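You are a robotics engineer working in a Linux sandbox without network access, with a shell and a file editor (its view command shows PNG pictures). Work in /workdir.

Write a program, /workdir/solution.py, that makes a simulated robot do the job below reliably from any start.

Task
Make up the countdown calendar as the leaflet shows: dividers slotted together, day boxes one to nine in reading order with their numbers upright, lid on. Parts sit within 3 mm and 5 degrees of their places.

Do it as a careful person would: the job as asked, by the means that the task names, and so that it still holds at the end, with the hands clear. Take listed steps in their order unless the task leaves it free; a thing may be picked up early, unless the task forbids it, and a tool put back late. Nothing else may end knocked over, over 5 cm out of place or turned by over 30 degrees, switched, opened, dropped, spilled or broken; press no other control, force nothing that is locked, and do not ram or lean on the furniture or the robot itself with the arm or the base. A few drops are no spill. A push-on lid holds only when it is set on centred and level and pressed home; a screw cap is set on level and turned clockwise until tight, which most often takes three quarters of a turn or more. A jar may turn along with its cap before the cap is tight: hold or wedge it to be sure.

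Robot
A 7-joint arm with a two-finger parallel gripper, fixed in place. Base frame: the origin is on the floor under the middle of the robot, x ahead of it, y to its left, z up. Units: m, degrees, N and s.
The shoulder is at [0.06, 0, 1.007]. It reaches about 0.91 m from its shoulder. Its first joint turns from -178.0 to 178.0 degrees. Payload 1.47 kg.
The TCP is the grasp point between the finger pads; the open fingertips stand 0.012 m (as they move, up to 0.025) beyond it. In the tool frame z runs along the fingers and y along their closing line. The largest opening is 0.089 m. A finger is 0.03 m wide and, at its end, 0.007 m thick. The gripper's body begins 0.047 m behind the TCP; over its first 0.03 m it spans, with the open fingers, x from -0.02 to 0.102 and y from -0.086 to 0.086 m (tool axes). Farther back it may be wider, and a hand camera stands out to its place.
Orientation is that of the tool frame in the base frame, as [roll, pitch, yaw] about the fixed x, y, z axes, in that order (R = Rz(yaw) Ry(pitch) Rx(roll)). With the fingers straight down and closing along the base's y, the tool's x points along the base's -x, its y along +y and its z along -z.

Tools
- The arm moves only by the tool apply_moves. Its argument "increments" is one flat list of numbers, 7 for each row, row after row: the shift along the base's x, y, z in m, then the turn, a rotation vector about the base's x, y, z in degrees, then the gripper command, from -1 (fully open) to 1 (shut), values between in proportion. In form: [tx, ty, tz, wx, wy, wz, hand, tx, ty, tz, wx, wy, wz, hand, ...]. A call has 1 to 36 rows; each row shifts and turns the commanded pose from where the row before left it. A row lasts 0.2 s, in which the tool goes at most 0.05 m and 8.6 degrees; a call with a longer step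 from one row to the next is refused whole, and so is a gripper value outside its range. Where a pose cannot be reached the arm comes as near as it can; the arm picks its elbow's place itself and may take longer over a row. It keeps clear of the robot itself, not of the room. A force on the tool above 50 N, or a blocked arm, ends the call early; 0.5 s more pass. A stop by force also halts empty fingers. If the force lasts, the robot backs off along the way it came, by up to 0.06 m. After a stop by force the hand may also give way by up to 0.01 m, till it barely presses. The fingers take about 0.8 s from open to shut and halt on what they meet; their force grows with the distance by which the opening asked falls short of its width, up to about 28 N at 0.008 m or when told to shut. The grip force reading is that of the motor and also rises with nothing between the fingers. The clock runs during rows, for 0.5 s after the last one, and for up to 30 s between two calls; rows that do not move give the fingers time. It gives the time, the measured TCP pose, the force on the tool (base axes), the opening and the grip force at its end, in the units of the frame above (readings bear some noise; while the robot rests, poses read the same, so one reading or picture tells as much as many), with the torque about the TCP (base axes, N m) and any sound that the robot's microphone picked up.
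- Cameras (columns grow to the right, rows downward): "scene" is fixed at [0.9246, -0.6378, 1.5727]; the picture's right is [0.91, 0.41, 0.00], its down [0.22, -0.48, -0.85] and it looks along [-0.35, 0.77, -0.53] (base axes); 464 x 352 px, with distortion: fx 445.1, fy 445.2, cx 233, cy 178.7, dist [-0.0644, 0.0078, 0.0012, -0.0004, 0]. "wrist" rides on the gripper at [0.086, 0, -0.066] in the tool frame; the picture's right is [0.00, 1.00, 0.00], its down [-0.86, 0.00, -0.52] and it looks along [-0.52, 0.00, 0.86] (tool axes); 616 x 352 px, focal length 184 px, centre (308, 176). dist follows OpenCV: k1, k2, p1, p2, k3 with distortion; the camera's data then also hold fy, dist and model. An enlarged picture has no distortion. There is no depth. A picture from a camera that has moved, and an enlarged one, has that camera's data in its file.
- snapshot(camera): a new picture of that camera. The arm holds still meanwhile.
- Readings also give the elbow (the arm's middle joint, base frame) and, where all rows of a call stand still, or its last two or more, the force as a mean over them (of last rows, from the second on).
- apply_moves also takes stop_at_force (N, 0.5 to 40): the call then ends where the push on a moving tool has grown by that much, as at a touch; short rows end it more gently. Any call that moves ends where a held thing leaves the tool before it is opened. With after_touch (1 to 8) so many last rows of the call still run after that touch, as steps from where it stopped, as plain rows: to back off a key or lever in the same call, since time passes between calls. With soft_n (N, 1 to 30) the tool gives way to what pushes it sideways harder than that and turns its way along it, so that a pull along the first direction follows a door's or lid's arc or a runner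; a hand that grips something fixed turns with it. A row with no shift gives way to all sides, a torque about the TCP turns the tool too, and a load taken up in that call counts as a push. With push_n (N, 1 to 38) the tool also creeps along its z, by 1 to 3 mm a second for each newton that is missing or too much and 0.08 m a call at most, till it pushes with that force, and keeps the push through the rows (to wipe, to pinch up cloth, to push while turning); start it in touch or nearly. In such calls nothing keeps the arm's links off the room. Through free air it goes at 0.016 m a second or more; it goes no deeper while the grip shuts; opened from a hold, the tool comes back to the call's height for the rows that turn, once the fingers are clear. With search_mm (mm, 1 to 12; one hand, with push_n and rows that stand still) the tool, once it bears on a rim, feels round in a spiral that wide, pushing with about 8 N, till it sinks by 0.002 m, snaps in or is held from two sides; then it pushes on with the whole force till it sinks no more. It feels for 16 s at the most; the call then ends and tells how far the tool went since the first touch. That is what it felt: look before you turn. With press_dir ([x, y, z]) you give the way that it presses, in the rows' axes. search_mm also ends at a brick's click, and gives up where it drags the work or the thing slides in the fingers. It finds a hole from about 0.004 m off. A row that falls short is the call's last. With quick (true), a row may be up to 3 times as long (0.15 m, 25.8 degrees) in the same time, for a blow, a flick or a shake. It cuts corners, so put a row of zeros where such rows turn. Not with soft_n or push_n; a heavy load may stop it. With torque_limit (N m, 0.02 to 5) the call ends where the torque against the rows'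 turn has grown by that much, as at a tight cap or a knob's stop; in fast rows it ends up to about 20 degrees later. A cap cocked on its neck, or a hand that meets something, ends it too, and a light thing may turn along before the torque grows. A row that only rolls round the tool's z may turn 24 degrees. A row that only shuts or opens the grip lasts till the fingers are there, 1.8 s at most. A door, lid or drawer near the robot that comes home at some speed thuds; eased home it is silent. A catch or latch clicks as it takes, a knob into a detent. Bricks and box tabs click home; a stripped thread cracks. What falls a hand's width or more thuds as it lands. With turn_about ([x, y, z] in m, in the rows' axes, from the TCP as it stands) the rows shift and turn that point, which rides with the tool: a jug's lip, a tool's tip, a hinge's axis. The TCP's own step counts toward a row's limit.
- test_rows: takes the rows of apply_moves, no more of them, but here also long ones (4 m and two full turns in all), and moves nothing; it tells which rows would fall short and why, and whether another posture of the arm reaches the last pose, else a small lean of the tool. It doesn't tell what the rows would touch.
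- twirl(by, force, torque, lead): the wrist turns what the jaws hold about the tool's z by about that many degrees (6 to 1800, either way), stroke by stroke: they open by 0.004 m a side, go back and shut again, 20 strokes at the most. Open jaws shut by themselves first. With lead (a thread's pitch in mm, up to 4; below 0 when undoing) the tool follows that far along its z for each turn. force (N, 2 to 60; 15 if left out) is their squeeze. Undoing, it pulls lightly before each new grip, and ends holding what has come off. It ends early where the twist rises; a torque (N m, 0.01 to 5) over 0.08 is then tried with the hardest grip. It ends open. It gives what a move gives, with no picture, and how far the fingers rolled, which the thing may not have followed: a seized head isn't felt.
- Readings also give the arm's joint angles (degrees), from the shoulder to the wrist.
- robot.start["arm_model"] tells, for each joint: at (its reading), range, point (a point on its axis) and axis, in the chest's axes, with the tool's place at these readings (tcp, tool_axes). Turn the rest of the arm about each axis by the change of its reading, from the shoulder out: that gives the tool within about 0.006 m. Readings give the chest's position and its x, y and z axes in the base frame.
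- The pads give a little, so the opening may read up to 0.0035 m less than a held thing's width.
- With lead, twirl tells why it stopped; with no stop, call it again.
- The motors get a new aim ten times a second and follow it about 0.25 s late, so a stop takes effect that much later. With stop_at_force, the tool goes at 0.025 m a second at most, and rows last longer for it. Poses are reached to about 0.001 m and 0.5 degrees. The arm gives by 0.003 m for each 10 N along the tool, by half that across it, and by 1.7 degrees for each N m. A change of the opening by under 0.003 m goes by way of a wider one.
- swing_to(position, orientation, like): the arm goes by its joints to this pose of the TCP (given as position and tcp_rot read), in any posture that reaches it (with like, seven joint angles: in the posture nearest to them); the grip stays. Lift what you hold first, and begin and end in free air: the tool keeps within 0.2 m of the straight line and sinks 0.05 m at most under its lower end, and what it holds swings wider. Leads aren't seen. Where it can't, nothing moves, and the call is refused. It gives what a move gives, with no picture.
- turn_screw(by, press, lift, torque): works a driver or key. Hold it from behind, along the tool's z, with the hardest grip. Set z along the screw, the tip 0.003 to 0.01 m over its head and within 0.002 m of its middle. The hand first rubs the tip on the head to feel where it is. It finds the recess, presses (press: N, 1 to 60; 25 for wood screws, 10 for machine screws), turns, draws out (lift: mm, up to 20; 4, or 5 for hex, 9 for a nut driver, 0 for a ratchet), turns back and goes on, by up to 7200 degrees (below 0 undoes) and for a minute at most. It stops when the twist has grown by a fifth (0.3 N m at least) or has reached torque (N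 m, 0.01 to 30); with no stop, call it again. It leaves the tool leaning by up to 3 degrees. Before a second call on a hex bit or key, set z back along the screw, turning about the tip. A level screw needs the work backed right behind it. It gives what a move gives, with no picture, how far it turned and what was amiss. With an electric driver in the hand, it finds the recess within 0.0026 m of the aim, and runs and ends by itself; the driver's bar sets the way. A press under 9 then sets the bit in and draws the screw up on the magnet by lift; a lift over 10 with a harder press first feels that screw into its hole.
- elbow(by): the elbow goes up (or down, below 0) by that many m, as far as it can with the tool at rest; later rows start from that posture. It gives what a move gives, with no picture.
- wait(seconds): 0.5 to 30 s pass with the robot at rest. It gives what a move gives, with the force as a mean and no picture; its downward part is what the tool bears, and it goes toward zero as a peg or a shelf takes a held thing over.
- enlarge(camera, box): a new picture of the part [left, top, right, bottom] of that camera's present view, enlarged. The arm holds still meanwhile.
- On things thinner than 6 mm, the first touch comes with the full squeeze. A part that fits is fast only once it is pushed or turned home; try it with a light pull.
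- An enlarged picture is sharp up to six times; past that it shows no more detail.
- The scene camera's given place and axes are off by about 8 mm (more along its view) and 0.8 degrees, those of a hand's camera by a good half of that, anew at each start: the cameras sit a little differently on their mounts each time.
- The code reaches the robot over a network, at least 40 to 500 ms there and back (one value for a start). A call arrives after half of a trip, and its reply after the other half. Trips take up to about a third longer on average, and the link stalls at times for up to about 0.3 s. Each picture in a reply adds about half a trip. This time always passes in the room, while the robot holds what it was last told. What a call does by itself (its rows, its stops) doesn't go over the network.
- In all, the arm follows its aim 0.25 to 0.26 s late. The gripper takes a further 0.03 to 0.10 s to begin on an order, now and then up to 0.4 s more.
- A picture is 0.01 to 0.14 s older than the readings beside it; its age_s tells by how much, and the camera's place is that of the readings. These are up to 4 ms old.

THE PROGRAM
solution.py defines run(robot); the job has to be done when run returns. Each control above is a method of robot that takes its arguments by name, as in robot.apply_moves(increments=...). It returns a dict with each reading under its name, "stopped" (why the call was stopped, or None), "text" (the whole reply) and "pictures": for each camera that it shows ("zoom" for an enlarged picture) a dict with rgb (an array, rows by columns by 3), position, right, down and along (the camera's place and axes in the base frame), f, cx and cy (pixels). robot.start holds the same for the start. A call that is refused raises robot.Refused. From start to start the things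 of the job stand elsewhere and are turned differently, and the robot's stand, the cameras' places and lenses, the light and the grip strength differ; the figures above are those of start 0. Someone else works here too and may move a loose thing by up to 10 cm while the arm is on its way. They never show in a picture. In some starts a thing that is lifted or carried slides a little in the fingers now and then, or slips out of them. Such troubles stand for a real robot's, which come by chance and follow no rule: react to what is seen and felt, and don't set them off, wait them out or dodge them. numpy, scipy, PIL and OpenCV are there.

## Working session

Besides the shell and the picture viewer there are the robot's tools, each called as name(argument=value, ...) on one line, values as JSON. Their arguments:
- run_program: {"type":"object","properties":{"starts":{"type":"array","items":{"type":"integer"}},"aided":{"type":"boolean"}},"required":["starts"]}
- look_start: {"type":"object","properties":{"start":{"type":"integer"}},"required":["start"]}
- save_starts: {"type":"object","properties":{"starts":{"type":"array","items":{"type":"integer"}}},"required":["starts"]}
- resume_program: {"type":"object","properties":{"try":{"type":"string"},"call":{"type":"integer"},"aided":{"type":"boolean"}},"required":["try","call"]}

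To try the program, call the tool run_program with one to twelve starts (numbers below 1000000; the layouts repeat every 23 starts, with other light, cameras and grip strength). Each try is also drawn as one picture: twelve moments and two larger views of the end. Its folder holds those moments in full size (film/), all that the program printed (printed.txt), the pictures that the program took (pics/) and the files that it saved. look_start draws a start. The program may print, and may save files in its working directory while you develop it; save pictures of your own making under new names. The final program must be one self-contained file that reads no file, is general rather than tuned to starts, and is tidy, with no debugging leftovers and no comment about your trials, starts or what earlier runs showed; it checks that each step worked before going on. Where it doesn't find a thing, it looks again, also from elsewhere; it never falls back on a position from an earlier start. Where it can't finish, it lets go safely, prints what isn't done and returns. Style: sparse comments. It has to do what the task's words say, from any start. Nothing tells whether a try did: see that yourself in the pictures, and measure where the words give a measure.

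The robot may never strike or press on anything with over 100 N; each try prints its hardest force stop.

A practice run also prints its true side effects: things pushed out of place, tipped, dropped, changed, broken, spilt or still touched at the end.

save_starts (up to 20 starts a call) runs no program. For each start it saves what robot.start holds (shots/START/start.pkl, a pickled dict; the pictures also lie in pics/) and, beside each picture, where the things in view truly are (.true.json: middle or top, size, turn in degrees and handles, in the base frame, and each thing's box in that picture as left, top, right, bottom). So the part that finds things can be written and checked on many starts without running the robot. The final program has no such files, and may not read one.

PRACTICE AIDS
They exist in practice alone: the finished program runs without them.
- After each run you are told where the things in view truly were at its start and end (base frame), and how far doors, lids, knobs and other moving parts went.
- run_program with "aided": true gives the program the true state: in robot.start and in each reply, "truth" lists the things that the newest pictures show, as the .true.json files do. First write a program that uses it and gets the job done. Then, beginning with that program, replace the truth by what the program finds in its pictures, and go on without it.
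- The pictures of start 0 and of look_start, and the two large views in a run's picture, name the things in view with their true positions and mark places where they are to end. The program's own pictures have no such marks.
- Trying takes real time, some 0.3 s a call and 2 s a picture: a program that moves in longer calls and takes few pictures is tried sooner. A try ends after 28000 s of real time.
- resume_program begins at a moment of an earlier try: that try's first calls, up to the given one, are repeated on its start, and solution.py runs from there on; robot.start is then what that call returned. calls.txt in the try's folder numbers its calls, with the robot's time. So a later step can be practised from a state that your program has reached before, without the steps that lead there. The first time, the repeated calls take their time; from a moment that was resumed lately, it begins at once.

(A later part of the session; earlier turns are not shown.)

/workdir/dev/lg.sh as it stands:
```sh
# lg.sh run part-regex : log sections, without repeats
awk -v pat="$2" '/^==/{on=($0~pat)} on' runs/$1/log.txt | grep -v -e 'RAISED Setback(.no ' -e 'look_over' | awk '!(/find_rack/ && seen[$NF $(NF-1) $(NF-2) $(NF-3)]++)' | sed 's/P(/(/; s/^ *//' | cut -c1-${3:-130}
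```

run_program(starts=[9,22,3,14,16,20], aided=true)

```text
start 9: the program ran to its end; ended at 1181 s after 482 calls; force stops 0; side effects: none; picture: runs/030_start9/film.png
truly, at the start (base frame, m): calendar case middle [0.397, 0.355, 0.779], turned -45.0 degrees; divider middle [0.263, 0.525, 0.771], turned -45.0 degrees; divider middle [0.32, 0.582, 0.771], turned -45.0 degrees; divider middle [0.235, 0.497, 0.771], turned -45.0 degrees; divider middle [0.292, 0.554, 0.771], turned -45.0 degrees; day box middle [0.314, 0.254, 0.77], turned -102.0 degrees; day box middle [0.138, 0.449, 0.77], turned -75.0 degrees; day box middle [0.609, 0.329, 0.77], turned -177.0 degrees; day box middle [0.215, 0.665, 0.77], turned -133.0 degrees; day box middle [0.548, -0.035, 0.77], turned -10.0 degrees; day box middle [0.356, 0.129, 0.769], turned -151.0 degrees; day box middle [0.163, 0.612, 0.77], turned 148.0 degrees; day box middle [0.589, 0.039, 0.77], turned -61.0 degrees; day box middle [0.026, 0.569, 0.767], turned -92.0 degrees; calendar lid middle [0.729, 0.205, 0.76], turned 57.0 degrees; project board middle [0.383, 0.341, 0.744], turned -45.0 degrees
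truly, at the end (base frame, m): calendar case middle [0.398, 0.355, 0.779], turned -45.0 degrees; divider middle [0.415, 0.373, 0.773], turned 135.0 degrees; divider middle [0.38, 0.338, 0.773], turned 135.0 degrees; divider middle [0.235, 0.497, 0.771], turned -45.0 degrees; divider middle [0.291, 0.553, 0.771], turned -45.0 degrees; day box middle [0.314, 0.254, 0.77], turned -102.0 degrees; day box middle [0.138, 0.449, 0.77], turned -75.0 degrees; day box middle [0.609, 0.329, 0.77], turned -177.0 degrees; day box middle [0.215, 0.665, 0.77], turned -133.0 degrees; day box middle [0.548, -0.035, 0.77], turned -10.0 degrees; day box middle [0.356, 0.129, 0.769], turned -151.0 degrees; day box middle [0.163, 0.612, 0.77], turned 148.0 degrees; day box middle [0.589, 0.039, 0.77], turned -61.0 degrees; day box middle [0.026, 0.569, 0.767], turned -92.0 degrees; calendar lid middle [0.543, 0.276, 0.798], turned 100.0 degrees; project board middle [0.383, 0.341, 0.744], turned -45.0 degrees
the brown divider has to be grasped anew
the fingers could not get round the brown divider
the fingers could not get round the brown divider
the brown divider has to be grasped anew
the brown divider has to be grasped anew
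brown divider True
the fingers could not get round the brown divider
the fingers could not get round the brown divider
the fingers could not get round the brown divider
the brown divider has to be grasped anew
brown divider True

start 22: the program ran to its end; ended at 790 s after 364 calls; force stops 0; side effects: none; picture: runs/030_start22/film.png
truly, at the start (base frame, m): calendar case middle [0.439, 0.402, 0.779], turned -44.0 degrees; divider middle [0.302, 0.569, 0.771], turned -44.0 degrees; divider middle [0.357, 0.627, 0.771], turned -44.0 degrees; divider middle [0.274, 0.54, 0.771], turned -44.0 degrees; divider middle [0.33, 0.598, 0.771], turned -44.0 degrees; day box middle [0.319, 0.336, 0.77], turned -11.0 degrees; day box middle [0.264, 0.729, 0.77], turned 82.0 degrees; day box middle [0.507, 0.161, 0.77], turned 119.0 degrees; day box middle [0.176, 0.391, 0.769], turned 157.0 degrees; day box middle [0.361, 0.208, 0.768], turned 160.0 degrees; day box middle [0.468, 0.554, 0.77], turned -124.0 degrees; day box middle [0.141, 0.691, 0.766], turned 141.0 degrees; day box middle [0.594, 0.073, 0.77], turned 122.0 degrees; day box middle [0.199, 0.657, 0.77], turned 137.0 degrees; calendar lid middle [0.759, 0.217, 0.76], turned -170.0 degrees; project board middle [0.425, 0.387, 0.744], turned -44.0 degrees
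truly, at the end (base frame, m): calendar case middle [0.439, 0.402, 0.779], turned -44.0 degrees; divider middle [0.456, 0.421, 0.773], turned 136.0 degrees; divider middle [0.422, 0.384, 0.773], turned 136.0 degrees; divider middle [0.274, 0.54, 0.771], turned -44.0 degrees; divider middle [0.329, 0.597, 0.771], turned -44.0 degrees; day box middle [0.319, 0.336, 0.77], turned -11.0 degrees; day box middle [0.264, 0.729, 0.77], turned 82.0 degrees; day box middle [0.507, 0.161, 0.77], turned 119.0 degrees; day box middle [0.176, 0.391, 0.769], turned 157.0 degrees; day box middle [0.361, 0.208, 0.768], turned 160.0 degrees; day box middle [0.468, 0.554, 0.77], turned -124.0 degrees; day box middle [0.594, 0.073, 0.77], turned 122.0 degrees; day box middle [0.199, 0.657, 0.77], turned 137.0 degrees; calendar lid middle [0.601, 0.306, 0.76], turned -155.0 degrees; project board middle [0.425, 0.387, 0.744], turned -44.0 degrees; leaflet middle [0.625, 0.663, 0.873], turned -47.0 degrees
the brown divider slipped out of the fingers
the brown divider has to be grasped anew
brown divider True
the fingers could not get round the brown divider
the fingers could not get round the brown divider
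the fingers could not get round the brown divider
the brown divider has to be grasped anew
brown divider True

start 3: the program ran to its end; ended at 1234 s after 624 calls; force stops 0; side effects: none; picture: runs/030_start3/film.png
truly, at the start (base frame, m): calendar case middle [0.286, 0.456, 0.779], turned -45.0 degrees; divider middle [0.152, 0.626, 0.771], turned -45.0 degrees; divider middle [0.209, 0.682, 0.771], turned -45.0 degrees; divider middle [0.124, 0.598, 0.771], turned -45.0 degrees; divider middle [0.18, 0.654, 0.771], turned -45.0 degrees; day box middle [0.185, 0.323, 0.77], turned -161.0 degrees; day box middle [0.142, 0.788, 0.77], turned 105.0 degrees; day box middle [0.54, 0.389, 0.77], turned 160.0 degrees; day box middle [0.054, 0.526, 0.77], turned 82.0 degrees; day box middle [0.307, 0.256, 0.77], turned 148.0 degrees; day box middle [0.446, 0.293, 0.77], turned -129.0 degrees; day box middle [-0.049, 0.606, 0.77], turned 168.0 degrees; day box middle [0.378, 0.581, 0.768], turned 101.0 degrees; day box middle [0.007, 0.771, 0.767], turned -85.0 degrees; calendar lid middle [0.505, 0.117, 0.76], turned 6.0 degrees; project board middle [0.272, 0.442, 0.744], turned -45.0 degrees
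truly, at the end (base frame, m): calendar case middle [0.28, 0.462, 0.779], turned -44.0 degrees; divider middle [0.297, 0.479, 0.773], turned -44.0 degrees; divider middle [0.324, 0.42, 0.805], turned -134.0 degrees; divider middle [0.124, 0.598, 0.771], turned -45.0 degrees; divider middle [0.18, 0.654, 0.771], turned -45.0 degrees; day box middle [0.185, 0.323, 0.77], turned -161.0 degrees; day box middle [0.142, 0.788, 0.77], turned 105.0 degrees; day box middle [0.54, 0.389, 0.77], turned 160.0 degrees; day box middle [0.054, 0.526, 0.77], turned 82.0 degrees; day box middle [0.307, 0.256, 0.77], turned 148.0 degrees; day box middle [0.446, 0.293, 0.77], turned -129.0 degrees; day box middle [-0.049, 0.606, 0.77], turned 168.0 degrees; day box middle [0.378, 0.581, 0.768], turned 101.0 degrees; day box middle [0.007, 0.771, 0.767], turned -85.0 degrees; calendar lid middle [0.37, 0.326, 0.814], turned 33.0 degrees; project board middle [0.272, 0.442, 0.744], turned -45.0 degrees
the brown divider slipped out of the fingers
the fingers met something on their way to the brown divider
the brown divider has to be grasped anew
the brown divider has to be grasped anew
brown divider True
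the grasp of the brown divider failed
the grasp of the brown divider failed
the grasp of the brown divider failed
the grasp of the brown divider failed
the grasp of the brown divider failed
the grasp of the brown divider failed
the grasp of the brown divider failed
the grasp of the brown divider failed
brown divider False

start 14: the program ran to its end; ended at 987 s after 455 calls; force stops 0; side effects: none; picture: runs/030_start14/film.png
truly, at the start (base frame, m): calendar case middle [0.47, 0.271, 0.779], turned -44.0 degrees; divider middle [0.334, 0.439, 0.771], turned -44.0 degrees; divider middle [0.39, 0.496, 0.771], turned -44.0 degrees; divider middle [0.306, 0.411, 0.771], turned -44.0 degrees; divider middle [0.362, 0.468, 0.771], turned -44.0 degrees; day box middle [0.414, 0.148, 0.77], turned 34.0 degrees; day box middle [0.405, 0.595, 0.762], turned -77.0 degrees; day box middle [0.62, -0.08, 0.77], turned -109.0 degrees; day box middle [0.249, 0.307, 0.77], turned 140.0 degrees; day box middle [0.542, 0.005, 0.77], turned 126.0 degrees; day box middle [0.663, 0.294, 0.768], turned 89.0 degrees; day box middle [0.123, 0.428, 0.77], turned 41.0 degrees; day box middle [0.449, 0.077, 0.77], turned 158.0 degrees; day box middle [0.172, 0.502, 0.77], turned 169.0 degrees; calendar lid middle [0.734, 0.041, 0.76], turned 0.0 degrees; card stand middle [0.348, 0.453, 0.758], turned -44.0 degrees
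truly, at the end (base frame, m): calendar case middle [0.472, 0.269, 0.779], turned -45.0 degrees; divider middle [0.491, 0.286, 0.773], turned 135.0 degrees; divider middle [0.437, 0.305, 0.805], turned -134.0 degrees; divider middle [0.306, 0.411, 0.771], turned -45.0 degrees; divider middle [0.362, 0.468, 0.771], turned -45.0 degrees; day box middle [0.414, 0.148, 0.77], turned 34.0 degrees; day box middle [0.405, 0.595, 0.762], turned -77.0 degrees; day box middle [0.62, -0.08, 0.77], turned -109.0 degrees; day box middle [0.249, 0.307, 0.77], turned 140.0 degrees; day box middle [0.542, 0.005, 0.77], turned 126.0 degrees; day box middle [0.663, 0.294, 0.768], turned 89.0 degrees; day box middle [0.123, 0.428, 0.77], turned 41.0 degrees; day box middle [0.449, 0.077, 0.77], turned 158.0 degrees; day box middle [0.172, 0.502, 0.77], turned 169.0 degrees; calendar lid middle [0.601, 0.164, 0.793], turned -26.0 degrees; project board middle [0.456, 0.256, 0.744], turned -44.0 degrees
the brown divider has to be grasped anew
the brown divider slipped out of the fingers
the brown divider has to be grasped anew
brown divider True
the fingers could not get round the brown divider
the fingers could not get round the brown divider
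the fingers met something on their way to the brown divider
the fingers met something on their way to the brown divider
the fingers met something on their way to the brown divider
the fingers met something on their way to the brown divider
the fingers met something on their way to the brown divider
the fingers met something on their way to the brown divider
brown divider False

start 16: the program ran to its end; ended at 760 s after 355 calls; force stops 0; side effects: none; picture: runs/030_start16/film.png
truly, at the start (base frame, m): calendar case middle [0.39, 0.429, 0.779], turned 27.0 degrees; divider middle [0.223, 0.555, 0.771], turned -45.0 degrees; divider middle [0.279, 0.612, 0.771], turned -45.0 degrees; divider middle [0.194, 0.527, 0.771], turned -45.0 degrees; divider middle [0.251, 0.583, 0.771], turned -45.0 degrees; day box middle [0.457, 0.148, 0.77], turned 66.0 degrees; day box middle [0.006, 0.494, 0.77], turned -98.0 degrees; day box middle [0.496, 0.058, 0.77], turned 23.0 degrees; day box middle [0.165, 0.325, 0.77], turned 113.0 degrees; day box middle [0.261, 0.271, 0.77], turned -81.0 degrees; day box middle [0.57, 0.395, 0.767], turned -35.0 degrees; day box middle [0.044, 0.666, 0.766], turned -21.0 degrees; day box middle [0.448, 0.24, 0.77], turned 72.0 degrees; day box middle [0.141, 0.681, 0.77], turned -177.0 degrees; calendar lid middle [0.683, 0.235, 0.76], turned 75.0 degrees
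truly, at the end (base frame, m): calendar case middle [0.39, 0.429, 0.779], turned 27.0 degrees; divider middle [0.379, 0.451, 0.773], turned -153.0 degrees; divider middle [0.401, 0.406, 0.773], turned 27.0 degrees; divider middle [0.194, 0.527, 0.771], turned -45.0 degrees; divider middle [0.251, 0.583, 0.771], turned -45.0 degrees; day box middle [0.457, 0.148, 0.77], turned 66.0 degrees; day box middle [0.006, 0.494, 0.77], turned -98.0 degrees; day box middle [0.496, 0.058, 0.77], turned 23.0 degrees; day box middle [0.165, 0.325, 0.77], turned 113.0 degrees; day box middle [0.261, 0.271, 0.77], turned -81.0 degrees; day box middle [0.57, 0.395, 0.767], turned -35.0 degrees; day box middle [0.044, 0.666, 0.766], turned -21.0 degrees; day box middle [0.448, 0.24, 0.77], turned 72.0 degrees; day box middle [0.141, 0.681, 0.77], turned -177.0 degrees; calendar lid middle [0.532, 0.332, 0.799], turned 94.0 degrees; project board middle [0.343, 0.371, 0.744], turned -45.0 degrees
brown divider True
the fingers could not get round the brown divider
the fingers could not get round the brown divider
the fingers could not get round the brown divider
the fingers could not get round the brown divider
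the fingers could not get round the brown divider
the brown divider has to be grasped anew
brown divider True

start 20: the program ran to its end; ended at 730 s after 356 calls; force stops 0; side effects: none; picture: runs/030_start20/film.png
truly, at the start (base frame, m): calendar case middle [0.445, 0.492, 0.779], turned -53.0 degrees; divider middle [0.258, 0.59, 0.771], turned -45.0 degrees; divider middle [0.315, 0.647, 0.771], turned -45.0 degrees; divider middle [0.23, 0.562, 0.771], turned -45.0 degrees; divider middle [0.286, 0.619, 0.771], turned -45.0 degrees; day box middle [0.538, 0.248, 0.77], turned 168.0 degrees; day box middle [0.071, 0.506, 0.77], turned -78.0 degrees; day box middle [0.243, 0.328, 0.77], turned -20.0 degrees; day box middle [0.016, 0.612, 0.768], turned -158.0 degrees; day box middle [0.317, 0.259, 0.77], turned 130.0 degrees; day box middle [0.631, 0.145, 0.77], turned -137.0 degrees; day box middle [0.072, 0.679, 0.767], turned -55.0 degrees; day box middle [0.467, 0.317, 0.77], turned -28.0 degrees; day box middle [0.176, 0.687, 0.77], turned -18.0 degrees; calendar lid middle [0.714, 0.308, 0.76], turned 43.0 degrees; card stand middle [0.272, 0.605, 0.758], turned -45.0 degrees
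truly, at the end (base frame, m): calendar case middle [0.445, 0.492, 0.779], turned -53.0 degrees; divider middle [0.465, 0.508, 0.773], turned -53.0 degrees; divider middle [0.426, 0.477, 0.773], turned 127.0 degrees; day box middle [0.538, 0.248, 0.77], turned 168.0 degrees; day box middle [0.243, 0.328, 0.77], turned -20.0 degrees; day box middle [0.016, 0.612, 0.768], turned -158.0 degrees; day box middle [0.317, 0.259, 0.77], turned 130.0 degrees; day box middle [0.631, 0.145, 0.77], turned -137.0 degrees; day box middle [0.072, 0.679, 0.767], turned -55.0 degrees; day box middle [0.467, 0.317, 0.77], turned -28.0 degrees; day box middle [0.176, 0.687, 0.77], turned -18.0 degrees; calendar lid middle [0.798, 0.352, 0.752], turned 47.0 degrees; leaflet middle [0.592, 0.687, 0.873], turned -36.0 degrees; project board middle [0.378, 0.407, 0.744], turned -45.0 degrees
brown divider True
the fingers could not get round the brown divider
the fingers could not get round the brown divider
the fingers could not get round the brown divider
the fingers could not get round the brown divider
the fingers could not get round the brown divider
the brown divider has to be grasped anew
brown divider True
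```

```bash
cd /workdir; for s in 9 3 14; do echo "#### $s"; sh dev/lg.sh 030_start$s 'divider|laid' 150 | grep -v -e ^confirm -e ^seated -e lies_flush -e ^find_rack -e ^measure -e 'could not get' -e 'has to be' -e '^pick P' -e '^pick (' -e 'in hand' | sed 's/ERR.*tilt/t/; s/sup.*V/V/; s/cpu.*//; s/; the commanded.*one//' | head -44; done
```

```text
#### 9
== laid
== brown divider call 39 view 12 t 102
locate (531.4 192.2 749.1 y-19.9 t90.0) t 90.0/90 V18
choose_grasp 30.5 (49.1 -22.5 -17.0 y10.0 t90.0) 34 tumbled slant 10 roll 65
lower bears: part (-16.9 76.7 24.2 y-5.1 t89.9) F [0.1 0.8 2.6]
put_aside done (-16.8 76.6 24.2 y-5.2 t89.9) slant 74 j7 -22.1 model -1.63
locate (424.0 407.3 796.5 y12.1 t89.6) t 89.6/90 V29 
choose_grasp none
nudge [-0.7 54.8 -13.1] (-0.5 34.4 35.2 y179.6 t0.4)
locate (423.7 407.3 796.5 y-105.1 t89.8) t 90.2/90 V36 
choose_grasp none
nudge [-1.3 54.7 -12.9] (-1.3 33.6 34.8 y-179.9 t0.1)
locate (423.8 406.9 796.4 y-168.0 t89.8) t 89.8/90 V43 
choose_grasp 12 (-8.2 17.4 -17.0 y20.0 t90.0) 34 tumbled slant 12 roll 4
lower bears: part (76.7 16.9 23.0 y84.3 t90.0) F [-2.9 0.2 2.7]
put_aside done (76.8 16.9 23.0 y84.3 t90.0) slant 64 j7 139 model 140
locate (462.9 313.6 832.2 y51.4 t89.9) t 89.9/90 V48
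choose_grasp 12 (-15.3 10.3 -17.0 y-140.0 t90.0) 34 tumbled slant 44 roll -48
lower bears: part (16.4 -76.2 22.8 y-5.7 t89.8) F [0.9 2.4 2.2]
put_aside done (16.6 -76.2 22.9 y-5.6 t89.9) slant 45 j7 5.1 model 1.07
locate (353.8 290.2 832.7 y-55.1 t89.6) t 90.4/90 V53
choose_grasp 34 (-16.8 0.0 8.1 y0.0 t25.0) 2 tumbled slant 66 roll -158
lower bears: part (-0.9 24.9 -19.7 y-0.3 t0.1) F [-0.1 -0.5 2.4]
thread in off seat (-0.9 -0.1 0.3 y-0.3 t0.1)
locate (319.3 581.5 787.2 y-45.5 t0.0) t 0.0/0 V56
choose_grasp 0 (0.0 0.0 5.5 y0.0 t0.0) 2
== laid
== brown divider call 285 view 58 t 694
locate (446.6 305.3 804.8 y44.5 t90.0) t 90.0/90 V64 
choose_grasp none
nudge [53.1 0.1 -4.3] (52.6 -1.6 40.7 y-0.0 t0.1)
locate (446.5 305.6 805.2 y-135.8 t90.0) t 90.0/90 V71 
choose_grasp none
nudge [52.4 0.1 -3.7] (45.9 0.2 41.5 y0.1 t0.1)
locate (444.2 307.7 805.1 y43.8 t90.0) t 90.0/90 V78 
choose_grasp none
nudge [49.3 -0.1 -3.9] (38.9 -0.1 40.6 y-0.3 t0.1)
locate (439.3 312.0 804.5 y43.1 t90.0) t 90.0/90 V85 
choose_grasp 36.5 (49.1 -25.5 -17.0 y10.0 t90.0) 34 tumbled slant 10 roll -3
lower bears: part (-17.1 76.9 23.9 y-5.5 t90.0) F [-1.7 -1.7 2.4]
put_aside done (-16.8 76.9 24.0 y5.7 t90.0) slant 75 j7 -34.8 model -1.52
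locate (439.5 421.2 832.0 y-39.2 t89.8) t 89.8/90 V90
choose_grasp 20 (8.7 -0.0 9.0 y180.0 t20.0) 2 tumbled slant 70 roll 131
lower bears: part (-0.2 -24.3 -19.1 y-179.9 t0.1) F [-0.6 -0.5 2.4]
#### 3
== laid
== brown divider call 40 view 12 t 85.2
locate (394.0 193.4 749.9 y60.8 t79.2) t 100.8/102 V18 
choose_grasp 23 (-4.1 25.5 -17.0 y10.0 t90.0) 34 tumbled slant 15 roll -5
pick RAISED Setback('the brown divider slipped out of the fingers')
locate (383.4 199.8 749.3 y63.2 t90.0) t 90.0/90 V25 
choose_grasp 17 (-4.1 22.5 -17.0 y10.0 t90.0) 34 tumbled slant 10 roll -24
pick RAISED Setback('the fingers met something on their way to the brown divider')
locate (383.5 199.6 749.3 y62.6 t90.0) t 90.0/90 V32 
choose_grasp 21.5 (19.1 -22.5 -17.0 y-170.0 t90.0) 34 tumbled slant 10 roll -24
lower bears: part (-77.6 -16.5 22.5 y84.8 t89.9) F [-0.2 -0.3 2.4]
put_aside done (-77.6 -16.4 22.6 y84.6 t89.9) slant 75 j7 -141 model -143
locate (222.3 501.3 832.3 y36.7 t90.0) t 90.0/90 V43 
choose_grasp 20 (8.7 -0.0 9.0 y180.0 t20.0) 2 tumbled slant 70 roll 151
lower bears: part (-0.1 24.6 29.1 y-179.9 t0.2) F [-0.2 0.8 1.7]
thread CAUGHT off seat (0.1 0.4 49.1 y0.1 t0.2)
caught_side [-1.0 0.0 0.0]
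lower bears: part (-0.3 24.1 28.4 y-180.0 t0.3) F [0.0 0.7 1.8]
thread CAUGHT off seat (0.3 0.9 48.4 y0.0 t0.3)
caught_side [-1.0 0.0 0.0]
lower bears: part (-0.1 24.8 23.5 y179.8 t0.2) F [-0.2 0.4 1.6]
thread CAUGHT off seat (0.1 0.2 43.5 y-0.2 t0.2)
caught_side [-1.0 0.0 0.0]
lower bears: part (0.1 25.1 23.4 y-179.7 t0.2) F [-0.2 0.9 1.6]
thread CAUGHT off seat (-0.1 -0.1 43.4 y0.3 t0.2)
caught_side [-1.0 0.0 0.0]
lower bears: part (-0.2 25.3 11.7 y180.0 t0.4) F [-0.2 -0.1 1.4]
thread CAUGHT off seat (0.2 -0.3 31.7 y-0.0 t0.4)
caught_side [-1.0 0.0 0.0]
lower bears: part (0.3 25.3 11.6 y-180.0 t0.3) F [-0.3 0.1 2.0]
thread CAUGHT off seat (-0.3 -0.3 31.6 y0.0 t0.3)
caught_side [-1.0 0.0 0.0]
lower bears: part (-0.1 25.1 -2.7 y180.0 t0.2) F [-0.5 0.2 2.7]
thread CAUGHT off seat (0.1 -0.1 17.3 y-0.0 t0.2)
caught_side [-1.0 0.0 0.0]
lower bears: part (0.1 24.4 -4.1 y180.0 t0.5) F [0.1 0.1 1.9]
thread CAUGHT off seat (-0.1 0.6 15.9 y-0.0 t0.5)
caught_side [-1.0 0.0 0.0]
lower bears: part (-0.5 25.1 -4.7 y179.9 t0.5) F [0.1 0.2 1.8]
thread CAUGHT off seat (0.5 -0.1 15.3 y-0.1 t0.5)
caught_side [-1.0 0.0 0.0]
lower bears: part (-36.6 -36.2 47.1 y135.1 t0.3) F [-0.1 -0.7 2.2]
put_aside done (-36.6 -36.2 47.3 y135.1 t0.2) slant 20 j7 -9.2 model -16
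locate (234.2 442.7 843.9 y89.9 t0.1) t 0.1/0 V57 
#### 14
== laid
== brown divider call 41 view 12 t 101
locate (608.5 110.6 751.6 y-21.4 t90.0) t 90.0/90 V18
choose_grasp 13.5 (-19.1 -18.5 -17.0 y-10.0 t90.0) 34 tumbled slant 8 roll 27
lower bears: part (76.3 -17.2 23.2 y-95.7 t89.8) F [-2.2 0.4 3.0]
put_aside done (76.4 -17.3 23.3 y-95.6 t90.0) slant 75 j7 143 model 143
locate (511.7 204.5 832.8 y-140.5 t90.0) t 90.0/90 V23
choose_grasp 25 (-10.8 0.0 8.1 y0.0 t25.0) 2 tumbled slant 65 roll -154
!! 105 stopped in row 22: the held thing left the tool open 0.0003
sight RAISED Setback('the brown divider slipped out of the fingers')
locate (498.3 269.3 786.6 y171.8 t90.0) t 90.0/84 V31 
choose_grasp 17 (-4.1 -22.5 -17.0 y-10.0 t90.0) 34 tumbled slant 11 roll 78
lower bears: part (76.7 -16.8 23.2 y-85.0 t89.9) F [-3.1 1.8 3.0]
put_aside done (77.0 -16.6 23.1 y-85.0 t89.9) slant 75 j7 145 model 145
locate (512.0 205.3 832.3 y-134.5 t89.9) t 90.1/90 V36
choose_grasp 34 (-16.8 0.0 8.1 y0.0 t25.0) 2 tumbled slant 65 roll -158
lower bears: part (0.3 24.8 34.0 y179.8 t0.2) F [0.1 0.1 2.0]
thread CAUGHT off seat (-0.3 0.2 54.0 y-0.2 t0.2)
caught_side [1.0 0.0 0.0]
lower bears: part (-0.4 25.1 34.4 y-179.7 t0.2) F [-0.1 -0.2 2.2]
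thread CAUGHT off seat (0.4 -0.1 54.4 y0.3 t0.2)
caught_side [1.0 0.0 0.0]
lower bears: part (-0.2 25.4 34.2 y179.9 t0.3) F [-0.0 -0.2 2.1]
thread CAUGHT off seat (0.2 -0.4 54.2 y-0.1 t0.3)
caught_side [1.0 0.0 0.0]
lower bears: part (-0.1 25.3 -19.7 y179.9 t0.1) F [-0.7 -0.0 2.4]
thread in off seat (0.1 -0.3 0.3 y-0.1 t0.1)
locate (390.1 496.5 787.6 y-44.5 t0.0) t 0.0/0 V40
choose_grasp 0 (0.0 0.0 5.5 y0.0 t0.0) 2
== laid
== brown divider call 247 view 42 t 506
locate (420.3 320.8 805.5 y44.2 t90.0) t 90.0/90 V48 
choose_grasp none
nudge [-52.1 0.2 -4.0] (-46.8 -0.6 39.8 y0.1 t0.3)
locate (423.3 318.8 806.2 y-135.7 t90.0) t 90.0/90 V55 
choose_grasp none
nudge [-46.6 1.0 -3.6] (-39.9 0.9 39.3 y-0.0 t0.3)
locate (425.2 316.6 805.2 y-134.0 t90.0) t 90.0/90 V62 
choose_grasp 27.5 (-19.1 25.5 -17.0 y10.0 t90.0) 34 tumbled slant 10 roll -6
pick RAISED Setback('the fingers met something on their way to the brown divider')
locate (424.6 316.2 805.3 y46.6 t90.0) t 90.0/90 V69 
choose_grasp 36.5 (49.1 25.5 -17.0 y-10.0 t90.0) 34 tumbled slant 10 roll -12
pick RAISED Setback('the fingers met something on their way to the brown divider')
locate (424.4 316.4 805.2 y46.6 t90.0) t 90.0/90 V76 
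```

```bash
cd /workdir && ls && wc -l src/*.py && cat dev/build.sh && cat src/00_core.py src/10_arm.py
```

```text
dev
pics
runs
shots
solution.py
src
start0
   133 src/00_core.py
   239 src/10_arm.py
   174 src/20_edges.py
   127 src/30_case.py
   219 src/40_box.py
   128 src/50_card.py
   137 src/52_loose.py
    96 src/55_lid.py
   461 src/60_parts.py
   508 src/70_job.py
  2222 total
cd /workdir; cat src/*.py dev/harness.py $1 > solution.py; python3 -c "import ast;ast.parse(open('/workdir/solution.py').read())"
"""Countdown calendar: slot the dividers into the case, fill it with the day boxes, put the lid on."""
from collections import namedtuple
from itertools import combinations, cycle, product

import cv2
import numpy as np
from scipy.spatial.transform import Rotation

UP = np.array([0.0, 0.0, 1.0])
DOWN = np.diag([-1.0, 1.0, -1.0])


class Trouble(Exception):
    pass


def unit(v):
    v = np.asarray(v, float)
    return v / np.maximum(np.linalg.norm(v, axis=-1, keepdims=True), 1e-12)


def turn(rotvec):
    return Rotation.from_rotvec(rotvec, degrees=True).as_matrix()


def rotvec(R):
    return Rotation.from_matrix(R).as_rotvec(degrees=True)


def rz(angle):
    return turn([0, 0, angle])


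def wrap(angle, period=360.0):
    return (angle + period / 2) % period - period / 2


def heading(v):
    return np.degrees(np.arctan2(v[1], v[0]))


def flat(v):
    return np.array([v[0], v[1], 0.0])


def slant(axis):
    """The angle between a unit vector and the vertical."""
    return np.degrees(np.arccos(np.clip(axis[2], -1, 1)))


def lean_of(axis):
    """The rotation vector that takes the vertical to this axis."""
    side = np.cross(UP, axis)
    return unit(side) * np.degrees(np.arctan2(np.linalg.norm(side), axis[2]))


class Pose:
    def __init__(self, p=(0, 0, 0), R=np.eye(3)):
        self.p, self.R = np.array(p, float), np.array(R, float)

    def __call__(self, points):
        return np.asarray(points, float) @ self.R.T + self.p

    def __matmul__(self, other):
        return Pose(self(other.p), self.R @ other.R)

    def inv(self):
        return Pose(-self.R.T @ self.p, self.R.T)

    def moved(self, shift=(0, 0, 0), spin=(0, 0, 0)):
        return Pose(self.p + shift, turn(spin) @ self.R)

    def raised(self, height):
        return Pose(self.p + height * UP, self.R)

    @property
    def tilt(self):
        return slant(self.R[:, 2])

    @property
    def yaw(self):
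        return heading((turn(-lean_of(self.R[:, 2])) @ self.R)[:, 0])


def hand_pose(p, yaw, lean=(0, 0, 0)):
    """Fingers down, the camera looking along yaw, then the whole hand leant over."""
    return Pose(p, turn(lean) @ rz(yaw) @ DOWN)


def hand_angles(pose):
    lean = lean_of(-pose.R[:, 2])
    return heading((turn(-lean) @ pose.R @ DOWN)[:, 0]), lean


class View:
    """A picture and the pose of the camera that took it."""

    def __init__(self, picture, tool=None):
        self.rgb = np.asarray(picture["rgb"]).astype(np.float32)
        self.size = np.array(self.rgb.shape[1::-1])
        self.f = np.array([picture["f"], picture.get("fy", picture["f"])])
        self.centre = np.array([picture["cx"], picture["cy"]]) - 0.5
        self.dist = picture.get("dist")
        axes = np.column_stack([picture[k] for k in ("right", "down", "along")])
        self.told = Pose(picture["position"], Rotation.from_matrix(axes).as_matrix())
        self.cam, self.tool = self.told, tool

    def project(self, points):
        q = (np.asarray(points, float) - self.cam.p) @ self.cam.R
        xy = q[..., :2] / np.maximum(q[..., 2:], 1e-4)
        if self.dist is not None:
            r2 = np.minimum((xy ** 2).sum(-1, keepdims=True), 1.5)
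            xy = xy * (1 + self.dist[0] * r2 + self.dist[1] * r2 ** 2)
        return xy * self.f + self.centre

    def inside(self, uv, margin=2):
        return ((uv >= margin) & (uv <= self.size - 1 - margin)).all(-1)

    def sample(self, uv, image=None):
        image = self.rgb if image is None else image
        maps = np.clip(uv, -9, 9999).astype(np.float32).reshape(-1, 2)
        n = len(maps)
        maps = np.vstack([maps, np.zeros((-n % 512 + 512, 2), np.float32)]).reshape(-1, 512, 2)
        out = cv2.remap(image, maps, None, cv2.INTER_LINEAR, borderMode=cv2.BORDER_REPLICATE)
        return out.reshape(-1, *image.shape[2:])[:n].reshape(*uv.shape[:-1], *image.shape[2:])

    def pixel_size(self, point):
        return float((point - self.cam.p) @ self.cam.R[:, 2] / self.f[0])

    def on_plane(self, uv, z):
        uv = np.asarray(uv, float)
        rays = np.concatenate([(uv - self.centre) / self.f, np.ones((*uv.shape[:-1], 1))], -1) @ self.cam.R.T
        return self.cam.p + rays * ((z - self.cam.p[2]) / rays[..., 2:])


FULL_OPENING = 0.089
SHUT = 1.0


def grip_for(opening):
    return float(np.clip(1 - 2 * opening / FULL_OPENING, -1, 1))


def fingertip(opening):
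    """How far the fingertips stand beyond the TCP."""
    return 0.0255 - 0.0135 * (opening / FULL_OPENING) ** 2.2


def hand_blocks(opening):
    """One half of the gripper as blocks in the tool frame: fingertip, finger, linkage and body."""
    half, tip = opening / 2, fingertip(opening)
    return np.array([((-0.015, half, tip - 0.034), (0.015, half + 0.007, tip)),
                     ((-0.015, half, tip - 0.060), (0.015, half + 0.014, tip - 0.018)),
                     ((-0.017, 0.0, -0.08), (0.017, half + 0.028, tip - 0.041)),
                     ((-0.023, 0.0, -0.15), (0.023, 0.088, -0.041))])


def hand_points(opening):
    """Points all over the gripper and its camera, in the tool frame."""
    housings = [((0.0, 0.0, -0.10), (0.104, 0.05, -0.047)), ((-0.055, 0.0, -0.25), (0.055, 0.055, -0.085))]
    points = []
    for (low, high), n in zip([*hand_blocks(opening), *housings], (5, 4, 4, 4, 4, 3)):
        points.append(np.stack(np.meshgrid(*np.linspace(low, high, n).T), -1).reshape(-1, 3))
    points = np.vstack(points)
    return np.vstack([points, points * [1, -1, 1]])


HAND = hand_points(0.02)


def hidden_by_hand(view, points):
    """Which of these points the fingers or the gripper's body may hide."""
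    eye = view.tool.inv()(view.cam.p)
    rays = view.tool.inv()(points) - eye
    rays = np.where(np.abs(rays) < 1e-9, 1e-9, rays)
    hidden = np.zeros(len(rays), bool)
    for block in hand_blocks(view.opening) + np.outer([-1, 1], [0.002, 0.0013, 0.001]):
        for side in (1, -1):
            t = (block * [1, side, 1] - eye)[:, None] / rays
            enter, leave = t.min(0).max(1), t.max(0).min(1)
            hidden |= (enter < leave) & (enter < 1) & (leave > 0)
    return hidden


def step(a, b):
    """The shift and the turn from one pose to another."""
    return np.r_[b.p - a.p, rotvec(b.R @ a.R.T)]


def pairs(items):
    return zip(items, items[1:])


class Arm:
    """Keeps the commanded pose and turns pose goals into rows."""
    UPPER_ARM, FOREARM, FOREARM_SKEW, WRIST_BACK, WRIST_SIDE = 0.2977, 0.3511, 0.2225, 0.247, 0.076
    STRETCH, ROLL_LIMIT = 0.641, 158.0
    FELL_SHORT = "the arm fell short"

    def __init__(self, robot):
        self.robot = robot
        model = robot.start["arm_model"]
        self.shoulder = np.array(robot.start["chest position"]) + model["point"][1]
        self.take(robot.start)
        self.aim = self.pose
        self.grip = grip_for(self.opening)
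        told = View(robot.start["pictures"]["wrist"]).told
        self.told_mount = self.pose.inv() @ told
        self.mount = self.told_mount
        self.wide = robot.start["pictures"]["wrist"]
        self.trespass = lambda pose: 0.0

    def take(self, reading):
        self.reading = reading
        self.pose = Pose(reading["position"], Rotation.from_euler("xyz", reading["tcp_rot"], degrees=True).as_matrix())
        self.opening = reading["opening"]
        self.stopped = reading["stopped"]
        return reading

    def posture(self, pose):
        """With the elbow up: the distance from shoulder to wrist, the wrist's bend and the last joint's angle."""
        z = pose.R[:, 2]
        flange = pose.p - self.WRIST_BACK * z - self.shoulder
        forearm = unit(flat(flange)) - 0.5 * UP
        for _ in range(4):
            side = unit(forearm - (forearm @ z) * z)
            wrist = flange - self.WRIST_SIDE * side
            stretch = np.linalg.norm(wrist)
            cosine = (self.FOREARM ** 2 + stretch ** 2 - self.UPPER_ARM ** 2) / (2 * self.FOREARM * stretch)
            pitch = np.arcsin(wrist[2] / stretch) - np.arccos(min(cosine, 1)) - self.FOREARM_SKEW
            forearm = unit(flat(wrist)) * np.cos(pitch) + UP * np.sin(pitch)
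        return stretch, np.degrees(np.arccos(forearm @ z)), -heading(pose.R.T @ side)

    def roll(self, pose):
        return self.posture(pose)[2]

    @property
    def present_roll(self):
        joint = self.reading["joint angles"][6]
        return joint + wrap(self.roll(self.aim) - joint)

    def reaches(self, pose, roll_limit=ROLL_LIMIT):
        stretch, bend, roll = self.posture(pose)
        return 0.21 <= stretch <= self.STRETCH and bend >= 22 and abs(roll) <= roll_limit

    def outward(self, point):
        return unit(flat(point - self.shoulder))

    def nearest_reached(self, pose):
        shifts = sorted(np.arange(-0.25, 0.1, 0.01), key=abs)
        return next(filter(self.reaches, (pose.moved(shift * self.outward(pose.p)) for shift in shifts)), pose)

    def viewpoint(self, points, eyes, lowest):
        """A pose within reach and above lowest([pose]) that shows the points from one of the eyes, given with costs."""
        middle = points.mean(0)
        out, now = self.outward(middle), self.present_roll
        options = []
        for roll in range(-150, 151, 30):
            for lean in (-15, 0, 12, 24, 36, 48):
                R = hand_pose(middle, heading(out) - 180 - roll, -lean * np.cross(UP, out)).R
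                for cost, eye in eyes:
                    askew = np.degrees(np.arccos(unit(middle - eye) @ R @ unit([-0.25, 0, 1])))
                    cost = cost + 0.4 * askew + 0.3 * abs(lean) + 0.04 * abs(roll - now)
                    options.append((cost, Pose(eye - R @ self.mount.p, R)))
        frame = View(self.wide)
        frame.opening = self.opening
        for _, pose in sorted(options, key=lambda option: option[0]):
            frame.tool, frame.cam = pose, pose @ self.mount
            if pose.p[2] >= lowest([pose]) and self.reaches(pose) and frame.inside(frame.project(points), 4).all():
                if not hidden_by_hand(frame, points).any() and not self.trespass(pose):
                    return pose
        return None

    def path_to(self, goal, speed, spin):
        """Poses from the aim to the goal, bowed to stay within reach and turning the way that the last joint allows."""
        (yaw, lean), (last_yaw, last_lean) = hand_angles(self.aim), hand_angles(goal)
        start, end = self.aim.p - self.shoulder, goal.p - self.shoulder
        swing = wrap(heading(end) - heading(start))
        rough = swing - (self.roll(goal) - self.present_roll) if abs(self.roll(goal)) < self.ROLL_LIMIT + 10 else 0
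        change = rough + wrap(last_yaw - yaw - rough)
        # A lean that is the same at both ends turns with the hand, so that what it holds stays level.
        carry = change if np.linalg.norm(rz(change) @ lean - last_lean) < 6 else swing

        def poses(steps, bulge):
            path = []
            for t in np.arange(steps + 1) / steps:
                p = start + t * (end - start) + bulge * np.sin(np.pi * t) * unit(unit(flat(start)) + unit(flat(end)))
                ahead = wrap(heading(p) - heading(start) - t * swing)
                path.append(hand_pose(self.shoulder + p, yaw + t * change + ahead,
                                      rz(t * carry + ahead) @ (lean + t * (rz(-carry) @ last_lean - lean))))
            return path

        def faults(bulge):
            return sum(100 * self.trespass(pose) + (not self.reaches(pose, 180)) for pose in poses(12, bulge))

        far = np.linalg.norm(flat(end - start)) > 0.05 or abs(change) > 20
        bulge = min((0, -0.03, 0.03, -0.06, 0.06, -0.1, 0.1, -0.15, 0.15, 0.22, 0.3), key=faults) if far else 0
        longest = np.linalg.norm([step(a, b).reshape(2, 3) for a, b in pairs(poses(12, bulge))], axis=2).max(0)
        rows = 12 * max(longest / [speed, spin])
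        return poses(max(int(np.ceil(rows)), 1), bulge)

    def move(self, goal=None, speed=0.045, spin=8.0, grip=None, rest=0, **options):
        """Returns False if the move was stopped or fell short."""
        if grip is not None:
            self.grip = grip
        poses = [self.aim] if goal is None else self.path_to(goal, speed, spin)
        poses += [poses[-1]] * rest
        rows = [[*step(a, b), self.grip] for a, b in pairs(poses)]
        for i in range(0, len(rows), 36):
            self.take(self.robot.apply_moves(increments=np.ravel(rows[i:i + 36]).tolist(), **options))
            self.aim = poses[min(i + 36, len(rows))]
            if not self.stopped and not self.is_at(self.aim, 0.012, 4):
                self.stopped = self.FELL_SHORT
            if self.stopped:
                self.aim = self.pose
                return False
        return True

    def is_at(self, goal, distance, angle):
        error = step(self.pose, goal)
        return np.linalg.norm(error[:3]) < distance and np.linalg.norm(error[3:]) < angle

    def swing(self, goal):
        """Goes to the goal by the joints, and arrives with the elbow up."""
        like = [heading(goal.p - self.shoulder), 0, 0, 105, 0, 75, self.roll(goal)]
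        angles = Rotation.from_matrix(goal.R).as_euler("xyz", degrees=True)
        self.take(self.robot.swing_to(position=goal.p.tolist(), orientation=angles.tolist(), like=list(map(float, like))))
        self.aim = self.pose

    def raise_elbow(self):
        wrist = self.pose.p - self.WRIST_BACK * self.pose.R[:, 2]
        if abs((self.reading["elbow"] - self.shoulder) @ np.cross(UP, self.outward(wrist))) > 0.07:
            self.take(self.robot.elbow(by=0.3))

    def settle(self, goal, tolerance=0.0007, **options):
        """Goes to the goal, then takes out what the readings show to be left."""
        arrived = self.move(goal, rest=1, **options)
        for _ in range(2):
            error, askew = self.pose.p - goal.p, rotvec(self.pose.R @ goal.R.T)
            if not arrived or (np.abs(error).max() < tolerance and np.abs(askew).max() < 0.35):
                break
            self.aim = goal.moved(0.75 * error, 0.75 * askew)
            arrived = self.move(goal, rest=1, **options)
        return arrived

    def torque(self):
        return np.mean([self.take(self.robot.wait(seconds=0.5))["ft_torque"] for _ in range(3)], 0)

    def set_grip(self, grip):
        self.move(grip=grip, rest=1)

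    def view(self, picture):
        view = View(picture)
        view.tool = Pose(self.pose.p, view.told.R @ self.told_mount.R.T)
        view.cam = view.tool @ self.mount
        view.opening = self.opening
        return view

    def look(self, points=None, margin=6):
        """A picture of the hand camera, enlarged round the points if there are any."""
        if points is not None:
            frame = View(self.wide)
            frame.cam = self.pose @ self.mount
            uv = frame.project(points)
            low, high = np.clip(uv.min(0) - margin, 0, frame.size), np.clip(uv.max(0) + margin, 0, frame.size)
            scale = max(((high - low) / frame.size).max(), 1 / 6)
            if scale < 0.85:
                half = frame.size * scale / 2
                middle = np.clip((low + high) / 2, half, frame.size - half)
                box = [int(round(x)) for x in (*(middle - half), *(middle + half))]
                return self.view(self.robot.enlarge(camera="wrist", box=box)["pictures"]["zoom"])
        return self.view(self.robot.snapshot(camera="wrist")["pictures"]["wrist"])
```

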